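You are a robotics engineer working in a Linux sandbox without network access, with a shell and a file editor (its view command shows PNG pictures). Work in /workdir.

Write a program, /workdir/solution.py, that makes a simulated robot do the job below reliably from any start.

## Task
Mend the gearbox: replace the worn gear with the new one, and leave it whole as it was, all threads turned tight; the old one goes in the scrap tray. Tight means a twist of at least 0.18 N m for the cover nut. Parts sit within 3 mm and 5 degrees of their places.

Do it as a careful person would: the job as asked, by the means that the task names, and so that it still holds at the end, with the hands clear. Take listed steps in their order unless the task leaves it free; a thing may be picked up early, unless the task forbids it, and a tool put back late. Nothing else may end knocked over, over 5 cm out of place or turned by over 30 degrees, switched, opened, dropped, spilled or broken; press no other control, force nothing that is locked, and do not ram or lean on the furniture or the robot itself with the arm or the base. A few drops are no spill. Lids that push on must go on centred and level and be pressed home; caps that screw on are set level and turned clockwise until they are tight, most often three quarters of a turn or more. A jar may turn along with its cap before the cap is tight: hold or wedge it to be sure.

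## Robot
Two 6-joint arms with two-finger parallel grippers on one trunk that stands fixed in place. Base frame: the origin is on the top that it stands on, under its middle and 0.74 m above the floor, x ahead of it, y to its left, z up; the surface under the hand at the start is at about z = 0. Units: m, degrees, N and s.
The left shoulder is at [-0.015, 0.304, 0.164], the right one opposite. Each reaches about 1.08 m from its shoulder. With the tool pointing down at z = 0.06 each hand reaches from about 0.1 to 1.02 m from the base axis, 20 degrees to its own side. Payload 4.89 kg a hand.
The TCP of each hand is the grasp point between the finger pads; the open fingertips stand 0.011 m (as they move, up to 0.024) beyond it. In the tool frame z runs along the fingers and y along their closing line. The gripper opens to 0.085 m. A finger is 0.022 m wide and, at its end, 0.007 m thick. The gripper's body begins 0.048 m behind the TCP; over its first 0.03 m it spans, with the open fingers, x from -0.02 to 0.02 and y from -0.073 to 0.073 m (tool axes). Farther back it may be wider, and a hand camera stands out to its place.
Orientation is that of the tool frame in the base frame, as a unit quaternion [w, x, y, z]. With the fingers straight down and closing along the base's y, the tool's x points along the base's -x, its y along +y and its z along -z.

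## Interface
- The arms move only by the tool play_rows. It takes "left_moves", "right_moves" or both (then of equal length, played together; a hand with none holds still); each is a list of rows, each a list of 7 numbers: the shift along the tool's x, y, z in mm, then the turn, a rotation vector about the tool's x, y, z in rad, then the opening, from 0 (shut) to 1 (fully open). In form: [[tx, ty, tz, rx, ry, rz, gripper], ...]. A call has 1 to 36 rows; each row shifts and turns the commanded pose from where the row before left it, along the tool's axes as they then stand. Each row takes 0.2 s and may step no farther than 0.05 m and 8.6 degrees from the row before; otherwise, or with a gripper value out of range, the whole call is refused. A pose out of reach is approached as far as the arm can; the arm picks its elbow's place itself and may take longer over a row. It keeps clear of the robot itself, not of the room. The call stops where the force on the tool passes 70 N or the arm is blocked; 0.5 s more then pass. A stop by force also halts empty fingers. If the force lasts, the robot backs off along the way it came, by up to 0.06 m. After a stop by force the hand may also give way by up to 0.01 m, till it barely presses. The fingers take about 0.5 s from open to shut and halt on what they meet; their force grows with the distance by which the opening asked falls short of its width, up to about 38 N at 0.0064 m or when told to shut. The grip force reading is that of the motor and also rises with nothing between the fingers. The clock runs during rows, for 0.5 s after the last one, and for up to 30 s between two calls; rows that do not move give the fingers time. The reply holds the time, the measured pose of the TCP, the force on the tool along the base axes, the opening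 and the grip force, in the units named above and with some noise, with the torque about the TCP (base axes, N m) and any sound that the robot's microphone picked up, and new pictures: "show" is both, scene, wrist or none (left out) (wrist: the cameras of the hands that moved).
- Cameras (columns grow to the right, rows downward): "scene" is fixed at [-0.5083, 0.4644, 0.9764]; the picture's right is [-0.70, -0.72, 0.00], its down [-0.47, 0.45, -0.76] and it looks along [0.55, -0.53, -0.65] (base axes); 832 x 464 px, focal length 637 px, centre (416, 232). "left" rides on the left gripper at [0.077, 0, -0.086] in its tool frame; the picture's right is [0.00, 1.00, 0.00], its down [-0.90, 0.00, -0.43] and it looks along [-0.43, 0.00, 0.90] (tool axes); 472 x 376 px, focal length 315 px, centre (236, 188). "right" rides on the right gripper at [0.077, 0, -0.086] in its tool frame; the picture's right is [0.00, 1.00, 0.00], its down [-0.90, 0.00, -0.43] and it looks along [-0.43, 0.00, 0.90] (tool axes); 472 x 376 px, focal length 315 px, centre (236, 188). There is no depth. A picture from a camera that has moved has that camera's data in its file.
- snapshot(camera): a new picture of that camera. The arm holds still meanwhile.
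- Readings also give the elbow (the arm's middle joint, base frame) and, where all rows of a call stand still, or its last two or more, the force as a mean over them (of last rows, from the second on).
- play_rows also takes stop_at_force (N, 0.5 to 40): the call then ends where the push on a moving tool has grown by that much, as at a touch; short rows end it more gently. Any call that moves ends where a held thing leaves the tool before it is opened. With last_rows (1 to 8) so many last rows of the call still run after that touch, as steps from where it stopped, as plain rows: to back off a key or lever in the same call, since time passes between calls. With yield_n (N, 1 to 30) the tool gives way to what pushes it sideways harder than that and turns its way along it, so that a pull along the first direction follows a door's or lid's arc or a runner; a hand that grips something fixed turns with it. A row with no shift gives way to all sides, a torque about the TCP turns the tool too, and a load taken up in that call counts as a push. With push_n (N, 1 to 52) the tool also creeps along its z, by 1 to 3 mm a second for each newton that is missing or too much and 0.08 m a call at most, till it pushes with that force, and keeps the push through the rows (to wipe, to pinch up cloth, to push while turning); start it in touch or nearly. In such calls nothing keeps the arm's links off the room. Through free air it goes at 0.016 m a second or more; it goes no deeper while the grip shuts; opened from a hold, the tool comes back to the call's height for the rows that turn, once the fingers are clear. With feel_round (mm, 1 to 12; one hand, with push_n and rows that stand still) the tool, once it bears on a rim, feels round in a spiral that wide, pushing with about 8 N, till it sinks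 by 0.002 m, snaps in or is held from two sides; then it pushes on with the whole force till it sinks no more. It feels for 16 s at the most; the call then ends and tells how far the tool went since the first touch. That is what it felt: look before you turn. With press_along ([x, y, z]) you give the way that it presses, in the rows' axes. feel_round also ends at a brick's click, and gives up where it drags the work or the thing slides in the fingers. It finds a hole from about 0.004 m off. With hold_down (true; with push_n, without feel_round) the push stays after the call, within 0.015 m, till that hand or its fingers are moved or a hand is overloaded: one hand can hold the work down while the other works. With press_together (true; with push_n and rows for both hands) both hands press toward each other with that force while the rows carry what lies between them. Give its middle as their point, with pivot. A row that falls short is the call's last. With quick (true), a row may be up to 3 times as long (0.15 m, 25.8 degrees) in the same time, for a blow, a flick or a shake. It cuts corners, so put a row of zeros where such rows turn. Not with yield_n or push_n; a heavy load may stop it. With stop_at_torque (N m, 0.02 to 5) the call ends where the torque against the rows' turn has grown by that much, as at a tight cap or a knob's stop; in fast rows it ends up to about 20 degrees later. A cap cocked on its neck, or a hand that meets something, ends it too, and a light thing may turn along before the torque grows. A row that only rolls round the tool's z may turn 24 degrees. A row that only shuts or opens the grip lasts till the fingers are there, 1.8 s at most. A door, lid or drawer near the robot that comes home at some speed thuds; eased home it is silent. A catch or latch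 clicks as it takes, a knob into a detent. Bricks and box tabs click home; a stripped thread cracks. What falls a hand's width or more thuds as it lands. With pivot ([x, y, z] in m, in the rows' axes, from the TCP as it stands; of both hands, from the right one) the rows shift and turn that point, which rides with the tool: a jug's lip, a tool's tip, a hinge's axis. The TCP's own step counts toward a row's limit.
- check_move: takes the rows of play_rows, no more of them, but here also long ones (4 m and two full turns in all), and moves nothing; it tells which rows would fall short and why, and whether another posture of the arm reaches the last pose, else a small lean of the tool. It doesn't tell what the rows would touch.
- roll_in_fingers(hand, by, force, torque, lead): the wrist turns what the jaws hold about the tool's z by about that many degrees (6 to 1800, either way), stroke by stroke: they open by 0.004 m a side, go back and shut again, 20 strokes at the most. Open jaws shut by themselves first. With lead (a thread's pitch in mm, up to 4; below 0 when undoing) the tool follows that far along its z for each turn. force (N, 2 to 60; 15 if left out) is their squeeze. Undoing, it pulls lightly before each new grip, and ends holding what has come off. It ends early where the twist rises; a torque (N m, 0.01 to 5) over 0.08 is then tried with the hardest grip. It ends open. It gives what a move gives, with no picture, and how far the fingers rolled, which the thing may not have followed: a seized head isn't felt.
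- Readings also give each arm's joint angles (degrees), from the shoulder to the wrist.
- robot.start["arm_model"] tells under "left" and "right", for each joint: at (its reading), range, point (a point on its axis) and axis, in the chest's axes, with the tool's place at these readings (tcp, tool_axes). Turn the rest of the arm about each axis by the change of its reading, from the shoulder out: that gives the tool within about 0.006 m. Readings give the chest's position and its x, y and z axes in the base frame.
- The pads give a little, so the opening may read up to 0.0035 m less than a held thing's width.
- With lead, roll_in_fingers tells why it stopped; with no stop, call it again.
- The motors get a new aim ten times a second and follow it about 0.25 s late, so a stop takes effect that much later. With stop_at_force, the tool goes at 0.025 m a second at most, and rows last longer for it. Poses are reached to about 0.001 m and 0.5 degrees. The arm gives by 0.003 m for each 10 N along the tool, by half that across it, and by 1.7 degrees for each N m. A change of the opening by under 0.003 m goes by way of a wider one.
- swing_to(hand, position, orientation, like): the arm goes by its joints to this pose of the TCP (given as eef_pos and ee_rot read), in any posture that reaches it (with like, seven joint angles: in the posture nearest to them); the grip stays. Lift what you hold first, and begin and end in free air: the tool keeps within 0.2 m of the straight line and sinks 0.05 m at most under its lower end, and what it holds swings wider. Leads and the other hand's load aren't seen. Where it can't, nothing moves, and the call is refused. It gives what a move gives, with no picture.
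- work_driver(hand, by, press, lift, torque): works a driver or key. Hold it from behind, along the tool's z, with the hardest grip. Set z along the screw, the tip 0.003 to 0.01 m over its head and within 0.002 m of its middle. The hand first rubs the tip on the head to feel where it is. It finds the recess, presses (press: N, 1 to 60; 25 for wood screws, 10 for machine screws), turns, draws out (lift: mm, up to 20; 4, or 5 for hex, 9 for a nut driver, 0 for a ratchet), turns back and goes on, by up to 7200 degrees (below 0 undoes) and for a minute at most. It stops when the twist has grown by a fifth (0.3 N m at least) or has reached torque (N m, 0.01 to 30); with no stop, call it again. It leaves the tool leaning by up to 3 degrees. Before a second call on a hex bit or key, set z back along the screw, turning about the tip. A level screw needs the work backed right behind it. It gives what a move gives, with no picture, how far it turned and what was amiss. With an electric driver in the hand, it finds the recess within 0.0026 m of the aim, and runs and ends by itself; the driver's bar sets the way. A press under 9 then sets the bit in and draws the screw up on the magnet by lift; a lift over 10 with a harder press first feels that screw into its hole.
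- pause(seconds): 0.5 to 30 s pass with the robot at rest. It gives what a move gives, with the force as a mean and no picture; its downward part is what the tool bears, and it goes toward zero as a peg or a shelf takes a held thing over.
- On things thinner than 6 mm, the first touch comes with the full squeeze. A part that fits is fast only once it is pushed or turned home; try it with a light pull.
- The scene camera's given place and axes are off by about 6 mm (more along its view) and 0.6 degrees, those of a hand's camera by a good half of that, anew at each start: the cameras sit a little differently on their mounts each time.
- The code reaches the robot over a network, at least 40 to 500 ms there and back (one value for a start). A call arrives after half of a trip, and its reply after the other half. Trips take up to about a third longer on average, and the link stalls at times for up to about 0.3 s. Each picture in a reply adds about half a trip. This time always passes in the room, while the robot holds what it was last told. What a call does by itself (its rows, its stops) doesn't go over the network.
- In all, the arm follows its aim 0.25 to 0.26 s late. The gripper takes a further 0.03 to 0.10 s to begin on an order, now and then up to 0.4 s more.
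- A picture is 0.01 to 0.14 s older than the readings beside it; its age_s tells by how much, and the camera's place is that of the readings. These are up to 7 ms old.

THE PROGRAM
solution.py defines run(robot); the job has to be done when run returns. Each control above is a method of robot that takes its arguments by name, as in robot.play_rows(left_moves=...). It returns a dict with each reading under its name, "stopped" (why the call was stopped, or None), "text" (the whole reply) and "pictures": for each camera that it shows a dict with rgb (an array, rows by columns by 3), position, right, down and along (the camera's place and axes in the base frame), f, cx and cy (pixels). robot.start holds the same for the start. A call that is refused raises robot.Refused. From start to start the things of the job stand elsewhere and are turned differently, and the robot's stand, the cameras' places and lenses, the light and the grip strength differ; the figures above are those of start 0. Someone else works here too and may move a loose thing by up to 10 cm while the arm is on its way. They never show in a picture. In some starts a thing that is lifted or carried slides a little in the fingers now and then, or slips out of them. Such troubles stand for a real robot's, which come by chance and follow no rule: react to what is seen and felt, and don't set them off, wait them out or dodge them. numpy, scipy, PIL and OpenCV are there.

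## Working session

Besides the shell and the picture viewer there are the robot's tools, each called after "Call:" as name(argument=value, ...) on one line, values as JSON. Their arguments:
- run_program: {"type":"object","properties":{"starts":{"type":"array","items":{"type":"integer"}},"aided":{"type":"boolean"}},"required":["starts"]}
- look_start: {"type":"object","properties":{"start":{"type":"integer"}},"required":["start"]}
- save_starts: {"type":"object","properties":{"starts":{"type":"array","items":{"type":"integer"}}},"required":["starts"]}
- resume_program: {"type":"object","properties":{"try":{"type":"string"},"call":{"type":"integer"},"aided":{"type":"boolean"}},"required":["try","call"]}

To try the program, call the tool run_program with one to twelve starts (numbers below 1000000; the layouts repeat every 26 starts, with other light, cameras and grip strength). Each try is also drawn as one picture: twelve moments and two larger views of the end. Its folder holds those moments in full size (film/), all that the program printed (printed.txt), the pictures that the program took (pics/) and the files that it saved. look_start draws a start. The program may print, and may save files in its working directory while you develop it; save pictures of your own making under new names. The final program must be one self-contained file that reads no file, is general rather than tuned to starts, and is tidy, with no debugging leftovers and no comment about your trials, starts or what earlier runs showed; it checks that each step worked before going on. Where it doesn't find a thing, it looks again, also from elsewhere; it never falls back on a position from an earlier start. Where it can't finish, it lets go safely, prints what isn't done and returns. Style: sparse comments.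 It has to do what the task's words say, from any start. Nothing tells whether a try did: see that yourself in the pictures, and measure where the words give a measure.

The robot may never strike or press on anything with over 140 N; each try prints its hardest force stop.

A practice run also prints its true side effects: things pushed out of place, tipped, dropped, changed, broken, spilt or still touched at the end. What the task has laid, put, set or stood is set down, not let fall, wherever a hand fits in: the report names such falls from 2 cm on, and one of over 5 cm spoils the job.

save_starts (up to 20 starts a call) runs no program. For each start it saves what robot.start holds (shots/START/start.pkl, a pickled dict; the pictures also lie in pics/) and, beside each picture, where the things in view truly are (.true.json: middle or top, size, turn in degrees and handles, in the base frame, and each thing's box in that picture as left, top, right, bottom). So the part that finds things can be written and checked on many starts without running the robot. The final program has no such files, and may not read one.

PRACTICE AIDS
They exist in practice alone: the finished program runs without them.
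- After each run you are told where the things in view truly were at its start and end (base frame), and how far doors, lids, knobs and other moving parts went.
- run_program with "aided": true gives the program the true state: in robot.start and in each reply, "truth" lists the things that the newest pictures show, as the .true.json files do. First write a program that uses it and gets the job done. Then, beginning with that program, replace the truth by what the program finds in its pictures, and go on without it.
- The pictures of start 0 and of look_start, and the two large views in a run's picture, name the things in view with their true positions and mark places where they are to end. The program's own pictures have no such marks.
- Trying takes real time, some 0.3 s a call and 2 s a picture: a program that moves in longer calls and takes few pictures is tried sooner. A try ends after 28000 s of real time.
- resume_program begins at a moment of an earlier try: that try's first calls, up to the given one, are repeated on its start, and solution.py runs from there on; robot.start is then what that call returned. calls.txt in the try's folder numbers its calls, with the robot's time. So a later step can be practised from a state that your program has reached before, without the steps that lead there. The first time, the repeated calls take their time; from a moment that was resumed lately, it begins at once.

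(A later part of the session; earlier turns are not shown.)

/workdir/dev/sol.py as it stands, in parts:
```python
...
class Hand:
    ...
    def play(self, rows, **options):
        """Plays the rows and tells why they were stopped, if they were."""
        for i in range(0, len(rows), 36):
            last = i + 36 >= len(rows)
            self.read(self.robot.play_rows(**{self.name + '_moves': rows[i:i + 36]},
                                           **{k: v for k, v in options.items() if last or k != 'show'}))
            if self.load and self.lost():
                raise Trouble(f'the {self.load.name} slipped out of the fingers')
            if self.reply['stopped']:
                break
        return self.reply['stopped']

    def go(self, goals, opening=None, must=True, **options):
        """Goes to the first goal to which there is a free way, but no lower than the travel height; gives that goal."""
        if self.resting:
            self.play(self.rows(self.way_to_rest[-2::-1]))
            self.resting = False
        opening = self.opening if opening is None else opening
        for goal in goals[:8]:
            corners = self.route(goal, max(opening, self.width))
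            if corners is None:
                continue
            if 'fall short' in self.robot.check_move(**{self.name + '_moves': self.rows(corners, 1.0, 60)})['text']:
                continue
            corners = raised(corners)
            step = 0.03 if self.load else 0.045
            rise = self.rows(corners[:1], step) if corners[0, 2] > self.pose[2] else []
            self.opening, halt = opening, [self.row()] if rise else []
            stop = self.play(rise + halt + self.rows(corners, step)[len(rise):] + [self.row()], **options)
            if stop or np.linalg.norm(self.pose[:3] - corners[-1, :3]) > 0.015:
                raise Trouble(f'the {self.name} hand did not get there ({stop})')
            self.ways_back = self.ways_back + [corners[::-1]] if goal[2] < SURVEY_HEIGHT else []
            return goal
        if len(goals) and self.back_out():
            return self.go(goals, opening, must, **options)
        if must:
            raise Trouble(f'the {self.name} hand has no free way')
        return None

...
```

Call:
run_program(starts=[260,261,262,263,264,265,266,267,268,269,270,271])

```text
start 260: the program ran to its end; ended at 551 s after 324 calls; force stops 0; side effects: none; picture: runs/039_start260/film.png
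truly, at the start (base frame, m): gearbox housing middle [0.138, -0.063, 0.029], turned -81.0 degrees; new gear middle [0.164, 0.144, 0.013], turned -39.0 degrees; gearbox cover middle [0.141, -0.081, 0.04], turned -81.0 degrees; cover nut middle [0.141, -0.081, 0.054], turned -81.0 degrees; gearbox leaflet middle [0.454, -0.09, 0.133], turned -83.0 degrees; green jack plug middle [0.538, -0.509, 0.006], turned -90.0 degrees; red jack plug middle [0.538, -0.481, 0.006], turned -90.0 degrees; green patch lead middle [0.385, -0.51, 0.003]; red patch lead middle [0.385, -0.48, 0.003]; white jack plug middle [0.538, 0.361, 0.006], turned -90.0 degrees
truly, at the end (base frame, m): gearbox housing middle [0.137, -0.064, 0.029], turned -82.0 degrees; idler gear middle [0.14, -0.082, 0.035], turned -9.0 degrees; gearbox cover middle [0.14, -0.082, 0.039], turned -82.0 degrees; cover nut middle [0.14, -0.082, 0.054], turned 84.0 degrees; worn gear middle [0.139, -0.266, 0.013], turned -76.0 degrees; scrap tray middle [0.136, -0.265, 0.006], turned -85.0 degrees; spares tray middle [0.185, 0.171, 0.006], turned -91.0 degrees; gearbox leaflet middle [0.454, -0.09, 0.133], turned -83.0 degrees
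The cover nut is tight at 0.34 N m.
The gearbox is mended.

start 261: the program ran to its end; ended at 606 s after 349 calls; force stops 0; side effects: none; picture: runs/039_start261/film.png
truly, at the start (base frame, m): gearbox housing middle [0.137, 0.1, 0.029], turned -95.0 degrees; new gear middle [0.235, 0.166, 0.009], turned 54.0 degrees; gearbox cover middle [0.136, 0.082, 0.04], turned -95.0 degrees; cover nut middle [0.136, 0.082, 0.054], turned -95.0 degrees; scrap tray top [0.14, -0.117, 0.004], turned -101.0 degrees; white patch lead middle [0.385, 0.51, 0.003]; yellow patch lead middle [0.385, 0.54, 0.003]; blue patch lead middle [0.385, 0.57, 0.003]; gearbox leaflet middle [0.415, 0.062, 0.133], turned -100.0 degrees; white jack plug middle [0.538, 0.511, 0.006], turned -90.0 degrees; yellow jack plug middle [0.538, 0.541, 0.006], turned -90.0 degrees; blue jack plug middle [0.538, 0.571, 0.006], turned -90.0 degrees; spares tray middle [0.189, 0.318, 0.006], turned -84.0 degrees
truly, at the end (base frame, m): gearbox housing middle [0.137, 0.098, 0.029], turned -94.0 degrees; new gear middle [0.138, 0.106, 0.028], turned -27.0 degrees; idler gear middle [0.136, 0.08, 0.035], turned -141.0 degrees; gearbox cover middle [0.136, 0.08, 0.039], turned -94.0 degrees; cover nut middle [0.136, 0.08, 0.054], turned 118.0 degrees; worn gear middle [0.143, -0.117, 0.013], turned -89.0 degrees; scrap tray top [0.14, -0.118, 0.004], turned -101.0 degrees; scrap tray middle [0.14, -0.118, 0.006], turned -101.0 degrees; spares tray middle [0.189, 0.318, 0.006], turned -84.0 degrees; gearbox leaflet middle [0.415, 0.062, 0.133], turned -100.0 degrees
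The cover nut is tight at 0.28 N m.
The gearbox is mended.

start 262: the program ran to its end; ended at 683 s after 355 calls; force stops 0; side effects: none; picture: runs/039_start262/film.png
truly, at the start (base frame, m): gearbox housing middle [0.174, -0.006, 0.029], turned -99.0 degrees; gearbox cover middle [0.171, -0.024, 0.04], turned -99.0 degrees; cover nut middle [0.171, -0.024, 0.054], turned -99.0 degrees; scrap tray top [0.163, -0.227, 0.004], turned -119.0 degrees; red jack plug middle [0.538, -0.431, 0.006], turned -90.0 degrees; green jack plug middle [0.538, -0.459, 0.006], turned -90.0 degrees; gearbox leaflet middle [0.421, -0.035, 0.133], turned -78.0 degrees; white jack plug middle [0.538, 0.411, 0.006], turned -90.0 degrees; yellow jack plug middle [0.538, 0.441, 0.006], turned -90.0 degrees; white patch lead middle [0.385, 0.41, 0.003]; blue jack plug middle [0.538, 0.471, 0.006], turned -90.0 degrees; yellow patch lead middle [0.385, 0.44, 0.003]; blue patch lead middle [0.385, 0.47, 0.003]
truly, at the end (base frame, m): gearbox housing middle [0.173, -0.005, 0.029], turned -100.0 degrees; gearbox cover middle [0.169, -0.023, 0.039], turned -100.0 degrees; cover nut middle [0.17, -0.023, 0.054], turned -141.0 degrees; worn gear middle [0.162, -0.226, 0.013], turned -105.0 degrees; scrap tray top [0.163, -0.227, 0.004], turned -119.0 degrees; gearbox leaflet middle [0.421, -0.035, 0.133], turned -78.0 degrees; scrap tray middle [0.163, -0.227, 0.006], turned -119.0 degrees; spares tray middle [0.142, 0.191, 0.006], turned -90.0 degrees; red jack plug middle [0.232, -0.431, 0.006], turned -90.0 degrees; green jack plug middle [0.232, -0.459, 0.006], turned -90.0 degrees; red patch lead middle [0.385, -0.43, 0.003]
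The cover nut is tight at 0.32 N m.
The gearbox is mended.

start 263: the program ran to its end; ended at 616 s after 357 calls; force stops 0; side effects: none; picture: runs/039_start263/film.png
truly, at the start (base frame, m): gearbox housing middle [0.217, -0.031, 0.029], turned -54.0 degrees; new gear middle [0.182, 0.151, 0.013], turned 158.0 degrees; gearbox cover middle [0.228, -0.046, 0.04], turned -54.0 degrees; cover nut middle [0.228, -0.046, 0.054], turned -54.0 degrees; scrap tray top [0.183, -0.23, 0.004], turned -80.0 degrees; red jack plug middle [0.538, -0.431, 0.006], turned -90.0 degrees; green jack plug middle [0.538, -0.459, 0.006], turned -90.0 degrees; red patch lead middle [0.385, -0.43, 0.003]; gearbox leaflet middle [0.466, -0.014, 0.133], turned -98.0 degrees; green patch lead middle [0.385, -0.46, 0.003]; white jack plug middle [0.538, 0.411, 0.006], turned -90.0 degrees; yellow jack plug middle [0.538, 0.441, 0.006], turned -90.0 degrees; scrap tray middle [0.183, -0.23, 0.006], turned -80.0 degrees; blue jack plug middle [0.538, 0.471, 0.006], turned -90.0 degrees; white patch lead middle [0.385, 0.41, 0.003]
truly, at the end (base frame, m): gearbox housing middle [0.216, -0.031, 0.029], turned -54.0 degrees; gearbox cover middle [0.226, -0.045, 0.039], turned -54.0 degrees; cover nut middle [0.226, -0.045, 0.054], turned -53.0 degrees; worn gear middle [0.181, -0.227, 0.013], turned -47.0 degrees; scrap tray top [0.183, -0.23, 0.004], turned -80.0 degrees; gearbox leaflet middle [0.466, -0.014, 0.133], turned -98.0 degrees; spares tray middle [0.173, 0.178, 0.006], turned -123.0 degrees; scrap tray middle [0.183, -0.23, 0.006], turned -80.0 degrees; red jack plug middle [0.232, -0.431, 0.006], turned -90.0 degrees; red patch lead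 middle [0.385, -0.43, 0.003]
The cover nut is tight at 0.32 N m.
The gearbox is mended.

start 264: the program ran to its end; ended at 761 s after 364 calls; force stops 0; side effects: none; picture: runs/039_start264/film.png
truly, at the start (base frame, m): gearbox housing middle [0.206, -0.021, 0.029], turned -68.0 degrees; new gear middle [0.237, 0.181, 0.009], turned 115.0 degrees; gearbox cover middle [0.212, -0.038, 0.04], turned -68.0 degrees; cover nut middle [0.212, -0.038, 0.054], turned -68.0 degrees; scrap tray top [0.165, -0.217, 0.004], turned -95.0 degrees; red jack plug middle [0.538, -0.431, 0.006], turned -90.0 degrees; green jack plug middle [0.538, -0.459, 0.006], turned -90.0 degrees; white jack plug middle [0.538, 0.411, 0.006], turned -90.0 degrees; yellow jack plug middle [0.538, 0.441, 0.006], turned -90.0 degrees; blue jack plug middle [0.538, 0.471, 0.006], turned -90.0 degrees; red patch lead middle [0.385, -0.43, 0.003]; green patch lead middle [0.385, -0.46, 0.003]; gearbox leaflet middle [0.462, -0.003, 0.133], turned -85.0 degrees; white patch lead middle [0.385, 0.41, 0.003]; yellow patch lead middle [0.385, 0.44, 0.003]; blue patch lead middle [0.385, 0.47, 0.003]
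truly, at the end (base frame, m): gearbox housing middle [0.205, -0.022, 0.029], turned -69.0 degrees; new gear middle [0.202, -0.015, 0.028], turned 46.0 degrees; idler gear middle [0.212, -0.039, 0.035], turned -137.0 degrees; gearbox cover middle [0.211, -0.039, 0.039], turned -69.0 degrees; cover nut middle [0.211, -0.039, 0.054], turned 32.0 degrees; worn gear middle [0.165, -0.216, 0.013], turned -75.0 degrees; scrap tray top [0.165, -0.217, 0.004], turned -95.0 degrees; gearbox leaflet middle [0.462, -0.003, 0.133], turned -85.0 degrees; scrap tray middle [0.165, -0.217, 0.006], turned -95.0 degrees; spares tray middle [0.15, 0.17, 0.006], turned -95.0 degrees; red jack plug middle [0.232, -0.431, 0.006], turned -90.0 degrees; red patch lead middle [0.385, -0.43, 0.003]
Trouble: the fingers missed the idler.
The cover nut is tight at 0.37 N m.
The gearbox is mended.

start 265: the program ran to its end; ended at 564 s after 325 calls; force stops 0; side effects: none; picture: runs/039_start265/film.png
truly, at the start (base frame, m): gearbox housing middle [0.138, -0.013, 0.029], turned -118.0 degrees; new gear middle [0.283, 0.097, 0.009], turned 2.0 degrees; gearbox cover middle [0.13, -0.029, 0.04], turned -118.0 degrees; cover nut middle [0.13, -0.029, 0.054], turned -118.0 degrees; scrap tray top [0.157, -0.218, 0.004], turned -94.0 degrees; gearbox leaflet middle [0.449, -0.014, 0.133], turned -87.0 degrees; red jack plug middle [0.538, -0.431, 0.006], turned -90.0 degrees; green jack plug middle [0.538, -0.459, 0.006], turned -90.0 degrees; red patch lead middle [0.385, -0.43, 0.003]; green patch lead middle [0.385, -0.46, 0.003]; white jack plug middle [0.538, 0.411, 0.006], turned -90.0 degrees; yellow jack plug middle [0.538, 0.441, 0.006], turned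 -90.0 degrees; blue jack plug middle [0.538, 0.471, 0.006], turned -90.0 degrees; white patch lead middle [0.385, 0.41, 0.003]; yellow patch lead middle [0.385, 0.44, 0.003]
truly, at the end (base frame, m): gearbox housing middle [0.138, -0.012, 0.029], turned -119.0 degrees; gearbox cover middle [0.13, -0.027, 0.039], turned -119.0 degrees; cover nut middle [0.13, -0.027, 0.054], turned -37.0 degrees; worn gear middle [0.159, -0.217, 0.013], turned -119.0 degrees; scrap tray top [0.157, -0.218, 0.004], turned -94.0 degrees; scrap tray middle [0.157, -0.218, 0.006], turned -94.0 degrees; gearbox leaflet middle [0.449, -0.014, 0.133], turned -87.0 degrees; spares tray middle [0.131, 0.196, 0.006], turned -106.0 degrees; red jack plug middle [0.232, -0.431, 0.006], turned -90.0 degrees; green jack plug middle [0.232, -0.459, 0.006], turned -90.0 degrees; red patch lead middle [0.385, -0.43, 0.003]
Trouble: the cover slipped out of the fingers.
The cover nut is tight at 0.36 N m.
The gearbox is mended.

start 266: the program ran to its end; ended at 651 s after 367 calls; force stops 0; side effects: none; picture: runs/039_start266/film.png
truly, at the start (base frame, m): gearbox housing middle [0.166, -0.003, 0.029], turned 98.0 degrees; new gear middle [0.029, -0.159, 0.013], turned 124.0 degrees; gearbox cover middle [0.164, 0.015, 0.04], turned 98.0 degrees; cover nut middle [0.164, 0.015, 0.054], turned 98.0 degrees; scrap tray top [0.036, 0.221, 0.004], turned 102.0 degrees
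truly, at the end (base frame, m): gearbox housing middle [0.163, -0.005, 0.029], turned 99.0 degrees; new gear middle [0.164, -0.012, 0.028], turned 74.0 degrees; idler gear middle [0.16, 0.012, 0.035], turned 72.0 degrees; gearbox cover middle [0.16, 0.013, 0.039], turned 100.0 degrees; cover nut middle [0.16, 0.013, 0.054], turned -112.0 degrees; scrap tray middle [0.036, 0.222, 0.006], turned 102.0 degrees; spares tray middle [0.054, -0.198, 0.006], turned 88.0 degrees; gearbox leaflet middle [-0.204, 0.006, 0.133], turned 76.0 degrees
The cover nut is tight at 0.32 N m.
The gearbox is mended.

start 267: the program ran to its end; ended at 643 s after 358 calls; force stops 0; side effects: none; picture: runs/039_start267/film.png
truly, at the start (base frame, m): gearbox housing middle [0.129, 0.007, 0.029], turned 107.0 degrees; new gear middle [0.016, -0.241, 0.013], turned 102.0 degrees; gearbox cover middle [0.124, 0.024, 0.04], turned 107.0 degrees; cover nut middle [0.124, 0.024, 0.054], turned 107.0 degrees; scrap tray top [0.023, 0.227, 0.004], turned 114.0 degrees
truly, at the end (base frame, m): gearbox housing middle [0.128, 0.006, 0.029], turned 107.0 degrees; new gear middle [0.131, -0.002, 0.028], turned 30.0 degrees; idler gear middle [0.123, 0.023, 0.035], turned -101.0 degrees; gearbox cover middle [0.123, 0.023, 0.039], turned 107.0 degrees; cover nut middle [0.123, 0.023, 0.054], turned -103.0 degrees; worn gear middle [0.021, 0.224, 0.013], turned 106.0 degrees; scrap tray top [0.023, 0.228, 0.004], turned 114.0 degrees; scrap tray middle [0.023, 0.228, 0.006], turned 114.0 degrees; spares tray middle [0.038, -0.199, 0.006], turned 92.0 degrees; gearbox leaflet middle [-0.231, -0.011, 0.133], turned 91.0 degrees
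Trouble: the cover does not go on.
The cover nut is tight at 0.36 N m.
The gearbox is mended.

start 268: the program ran to its end; ended at 637 s after 349 calls; force stops 0; side effects: none; picture: runs/039_start268/film.png
truly, at the start (base frame, m): gearbox housing middle [0.179, -0.006, 0.029], turned -103.0 degrees; new gear middle [0.189, 0.222, 0.013], turned -22.0 degrees; gearbox cover middle [0.175, -0.024, 0.04], turned -103.0 degrees; cover nut middle [0.175, -0.024, 0.054], turned -103.0 degrees; scrap tray top [0.156, -0.203, 0.004], turned -100.0 degrees; gearbox leaflet middle [0.454, -0.037, 0.133], turned -78.0 degrees; white jack plug middle [0.538, 0.411, 0.006], turned -90.0 degrees; yellow jack plug middle [0.538, 0.441, 0.006], turned -90.0 degrees; red jack plug middle [0.538, -0.431, 0.006], turned -90.0 degrees; blue jack plug middle [0.538, 0.471, 0.006], turned -90.0 degrees; green jack plug middle [0.538, -0.459, 0.006], turned -90.0 degrees; red patch lead middle [0.385, -0.43, 0.003]; white patch lead middle [0.385, 0.41, 0.003]; green patch lead middle [0.385, -0.46, 0.003]
truly, at the end (base frame, m): gearbox housing middle [0.178, -0.008, 0.029], turned -104.0 degrees; new gear middle [0.18, 0.0, 0.028], turned 54.0 degrees; idler gear middle [0.174, -0.025, 0.035], turned -89.0 degrees; gearbox cover middle [0.174, -0.025, 0.039], turned -104.0 degrees; cover nut middle [0.174, -0.025, 0.054], turned 37.0 degrees; worn gear middle [0.159, -0.204, 0.013], turned -105.0 degrees; scrap tray top [0.156, -0.203, 0.004], turned -100.0 degrees; scrap tray middle [0.156, -0.203, 0.006], turned -100.0 degrees; gearbox leaflet middle [0.454, -0.037, 0.133], turned -78.0 degrees; spares tray middle [0.155, 0.187, 0.006],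 turned -84.0 degrees; red jack plug middle [0.232, -0.431, 0.006], turned -90.0 degrees; green jack plug middle [0.232, -0.459, 0.006], turned -90.0 degrees; red patch lead middle [0.385, -0.43, 0.003]
The cover nut is tight at 0.32 N m.
The gearbox is mended.

start 269: the program ran to its end; ended at 691 s after 347 calls; force stops 0; side effects: none; picture: runs/039_start269/film.png
truly, at the start (base frame, m): gearbox housing middle [0.201, -0.009, 0.029], turned -79.0 degrees; new gear middle [0.096, -0.006, 0.009], turned -23.0 degrees; gearbox cover middle [0.205, -0.027, 0.04], turned -79.0 degrees; cover nut middle [0.205, -0.027, 0.054], turned -79.0 degrees; scrap tray top [0.07, -0.212, 0.004], turned -108.0 degrees; red jack plug middle [0.488, -0.431, 0.006], turned -90.0 degrees; green jack plug middle [0.488, -0.459, 0.006], turned -90.0 degrees; gearbox leaflet middle [0.406, -0.046, 0.133], turned -96.0 degrees; red patch lead middle [0.335, -0.43, 0.003]; green patch lead middle [0.335, -0.46, 0.003]; white jack plug middle [0.488, 0.411, 0.006], turned -90.0 degrees; yellow jack plug middle [0.488, 0.441, 0.006], turned -90.0 degrees; blue jack plug middle [0.488, 0.471, 0.006], turned -90.0 degrees; white patch lead middle [0.335, 0.41, 0.003]; yellow patch lead middle [0.335, 0.44, 0.003]
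truly, at the end (base frame, m): gearbox housing middle [0.2, -0.008, 0.029], turned -80.0 degrees; gearbox cover middle [0.203, -0.025, 0.039], turned -80.0 degrees; cover nut middle [0.203, -0.026, 0.054], turned 70.0 degrees; worn gear middle [0.071, -0.216, 0.013], turned -75.0 degrees; scrap tray top [0.07, -0.212, 0.004], turned -108.0 degrees; gearbox leaflet middle [0.406, -0.046, 0.133], turned -96.0 degrees; scrap tray middle [0.07, -0.212, 0.006], turned -108.0 degrees; spares tray middle [0.087, 0.193, 0.006], turned -89.0 degrees; red patch lead middle [0.335, -0.43, 0.003]; red jack plug middle [0.182, -0.431, 0.006], turned -90.0 degrees
The cover nut is tight at 0.30 N m.
The gearbox is mended.

start 270: the program ran to its end; ended at 681 s after 371 calls; force stops 0; side effects: none; picture: runs/039_start270/film.png
truly, at the start (base frame, m): gearbox housing middle [0.184, -0.112, 0.029], turned -41.0 degrees; new gear middle [0.052, 0.163, 0.009], turned 79.0 degrees; gearbox cover middle [0.197, -0.123, 0.04], turned -41.0 degrees; cover nut middle [0.197, -0.123, 0.054], turned -41.0 degrees; gearbox leaflet middle [0.457, -0.122, 0.133], turned -77.0 degrees; red patch lead middle [0.385, -0.53, 0.003]; green patch lead middle [0.385, -0.56, 0.003]; red jack plug middle [0.538, -0.531, 0.006], turned -90.0 degrees; green jack plug middle [0.538, -0.559, 0.006], turned -90.0 degrees; spares tray middle [0.186, 0.074, 0.006], turned -84.0 degrees; scrap tray middle [0.195, -0.306, 0.006], turned -106.0 degrees
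truly, at the end (base frame, m): gearbox housing middle [0.182, -0.11, 0.029], turned -41.0 degrees; gearbox cover middle [0.196, -0.123, 0.039], turned -42.0 degrees; cover nut middle [0.196, -0.122, 0.054], turned -24.0 degrees; worn gear middle [0.197, -0.303, 0.013], turned -30.0 degrees; scrap tray top [0.195, -0.306, 0.004], turned -106.0 degrees; spares tray middle [0.186, 0.074, 0.006], turned -84.0 degrees; gearbox leaflet middle [0.457, -0.122, 0.133], turned -77.0 degrees; scrap tray middle [0.195, -0.306, 0.006], turned -106.0 degrees; white jack plug middle [0.232, 0.311, 0.006], turned -90.0 degrees; white patch lead middle [0.385, 0.31, 0.003]; yellow jack plug middle [0.232, 0.341, 0.006], turned -90.0 degrees
The cover nut is tight at 0.33 N m.
The gearbox is mended.

start 271: the program ran to its end; ended at 735 s after 351 calls; force stops 0; side effects: none; picture: runs/039_start271/film.png
truly, at the start (base frame, m): gearbox housing middle [0.201, -0.016, 0.029], turned -116.0 degrees; new gear middle [0.1, 0.185, 0.013], turned -130.0 degrees; gearbox cover middle [0.193, -0.032, 0.04], turned -116.0 degrees; cover nut middle [0.193, -0.032, 0.054], turned -116.0 degrees; scrap tray top [0.188, -0.226, 0.004], turned -75.0 degrees; red jack plug middle [0.538, -0.431, 0.006], turned -90.0 degrees; green jack plug middle [0.538, -0.459, 0.006], turned -90.0 degrees; red patch lead middle [0.385, -0.43, 0.003]; green patch lead middle [0.385, -0.46, 0.003]; gearbox leaflet middle [0.466, -0.021, 0.133], turned -84.0 degrees; red jack plug middle [0.232, -0.431, 0.006], turned -90.0 degrees; white jack plug middle [0.538, 0.411, 0.006], turned -90.0 degrees; yellow jack plug middle [0.538, 0.441, 0.006], turned -90.0 degrees; scrap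 tray middle [0.188, -0.226, 0.006], turned -75.0 degrees; blue jack plug middle [0.538, 0.471, 0.006], turned -90.0 degrees; white patch lead middle [0.385, 0.41, 0.003]
truly, at the end (base frame, m): gearbox housing middle [0.2, -0.017, 0.029], turned -117.0 degrees; new gear middle [0.204, -0.01, 0.028], turned -66.0 degrees; idler gear middle [0.191, -0.032, 0.035], turned -89.0 degrees; gearbox cover middle [0.192, -0.032, 0.039], turned -117.0 degrees; cover nut middle [0.192, -0.033, 0.054], turned 52.0 degrees; worn gear middle [0.19, -0.228, 0.013], turned -121.0 degrees; scrap tray top [0.188, -0.226, 0.004], turned -75.0 degrees; spares tray middle [0.142, 0.177, 0.006], turned -90.0 degrees; scrap tray middle [0.188, -0.226, 0.006], turned -75.0 degrees; gearbox leaflet middle [0.466, -0.021, 0.133], turned -84.0 degrees; red jack plug middle [0.232, -0.431, 0.006], turned -90.0 degrees
The cover nut is tight at 0.32 N m.
The gearbox is mended.
```

View /workdir/runs/039_start266/film.png

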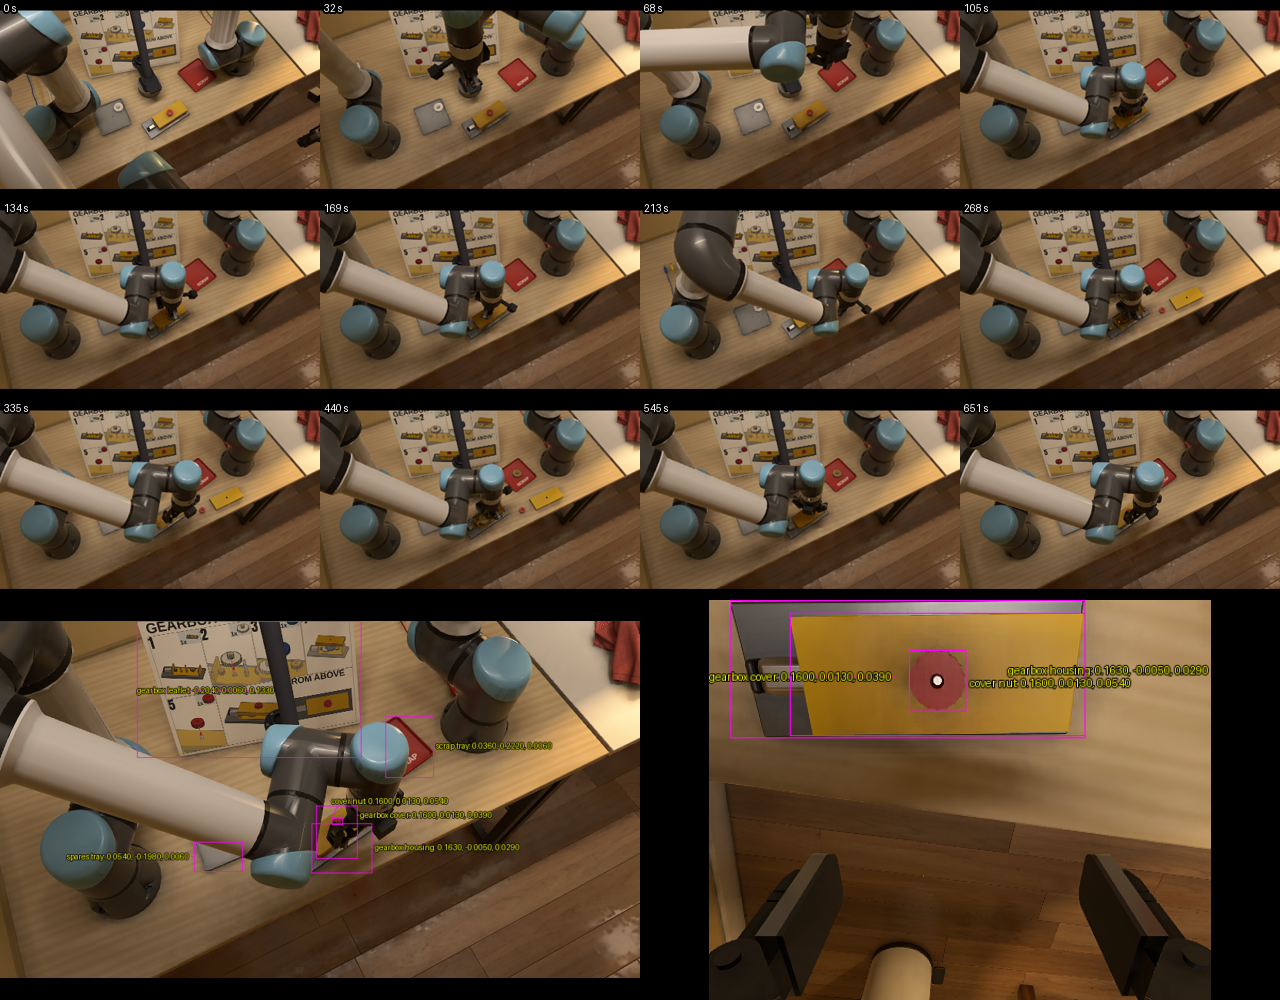

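```bash
cd /workdir; cp solution.py dev/final_039.py; ls runs/039_start267 runs/039_start267/film; ls runs/039_start267/pics | grep png | tr '\n' ' '; echo; ls runs/039_start266/pics | grep png | tr '\n' ' '; cat runs/039_start267/printed.txt
```

```text
runs/039_start267:
calls.txt
film
film.png
pics
printed.txt
solution.py

runs/039_start267/film:
00_0s.png
01_29s.png
02_65s.png
03_98s.png
04_127s.png
05_160s.png
06_212s.png
07_265s.png
08_330s.png
09_412s.png
10_540s.png
11_643s.png
000_left.png 000_right.png 000_scene.png 008_left.png 011_left.png 013_left.png 016_left.png 019_left.png 021_left.png 024_left.png 032_right.png 035_right.png 037_right.png 040_right.png 045_right.png 047_right.png 049_right.png 052_right.png 054_right.png 140_right.png 157_right.png 176_right.png 196_right.png 198_right.png 200_right.png 202_right.png 209_left.png 233_left.png 235_left.png 237_left.png 239_left.png 264_left.png 266_left.png 273_right.png 306_right.png 308_right.png 328_right.png 331_right.png 333_right.png 353_right.png 355_right.png 404_right.png 
000_left.png 000_right.png 000_scene.png 008_left.png 011_left.png 013_left.png 016_left.png 019_left.png 021_left.png 023_left.png 026_left.png 034_right.png 036_right.png 039_right.png 041_right.png 045_right.png 047_right.png 049_right.png 052_right.png 054_right.png 136_right.png 156_right.png 180_right.png 202_right.png 204_right.png 206_right.png 208_right.png 215_left.png 243_left.png 245_left.png 252_right.png 254_right.png 280_right.png 282_right.png 284_right.png 307_right.png 309_right.png 312_right.png 334_right.png 336_right.png 412_right.png Trouble: the cover does not go on.
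The cover nut is tight at 0.36 N m.
The gearbox is mended.
```

```bash
cd /workdir; python3 - <<'E'
import cv2,numpy as np
ims=[cv2.imread(f'runs/039_start267/pics/{n}_right.png') for n in (273,306,308,328,331,333,353,355)]
cv2.imwrite('dev/a.png',np.vstack([np.hstack(ims[:4]),np.hstack(ims[4:])]))
E
sed -n 225,290p runs/039_start267/calls.txt | tr '\n' ';' | sed 's/play_rows/p/g;s/check_move/c/g'
```

```text
225 397.6 s p;226 397.9 s c;227 401.1 s p;228 401.5 s c;229 402.5 s p;230 403.0 s c;231 409.1 s p;232 412.3 s p;233 415.6 s p;234 415.7 s c;235 418.3 s p;236 418.6 s c;237 421.9 s p;238 425.5 s p;239 426.3 s p;240 427.1 s p;241 427.9 s p;242 428.8 s p;243 430.0 s p;244 431.0 s p;245 431.1 s c;246 434.8 s p;247 436.2 s p;248 437.1 s p;249 437.9 s p;250 438.7 s p;251 439.6 s p;252 443.0 s p;253 445.6 s p;254 448.9 s p;255 451.5 s p;256 455.5 s p;257 458.2 s p;258 460.3 s p;259 461.7 s c;260 465.0 s p;261 468.2 s p;262 471.7 s p;263 472.5 s p;264 473.7 s p;265 473.9 s c;266 477.3 s p;267 477.8 s c;268 479.5 s p;269 479.8 s c;270 483.0 s p;271 486.6 s p;272 487.4 s p;273 488.2 s p;274 489.0 s p;275 490.8 s p;276 491.8 s p;277 491.9 s c;278 495.5 s p;279 497.2 s p;280 498.0 s p;281 501.4 s p;282 503.6 s p;283 505.3 s p;284 506.1 s p;285 507.3 s p;286 507.5 s c;287 511.1 s p;288 511.6 s c;289 512.7 s p;290 513.1 s c;
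```

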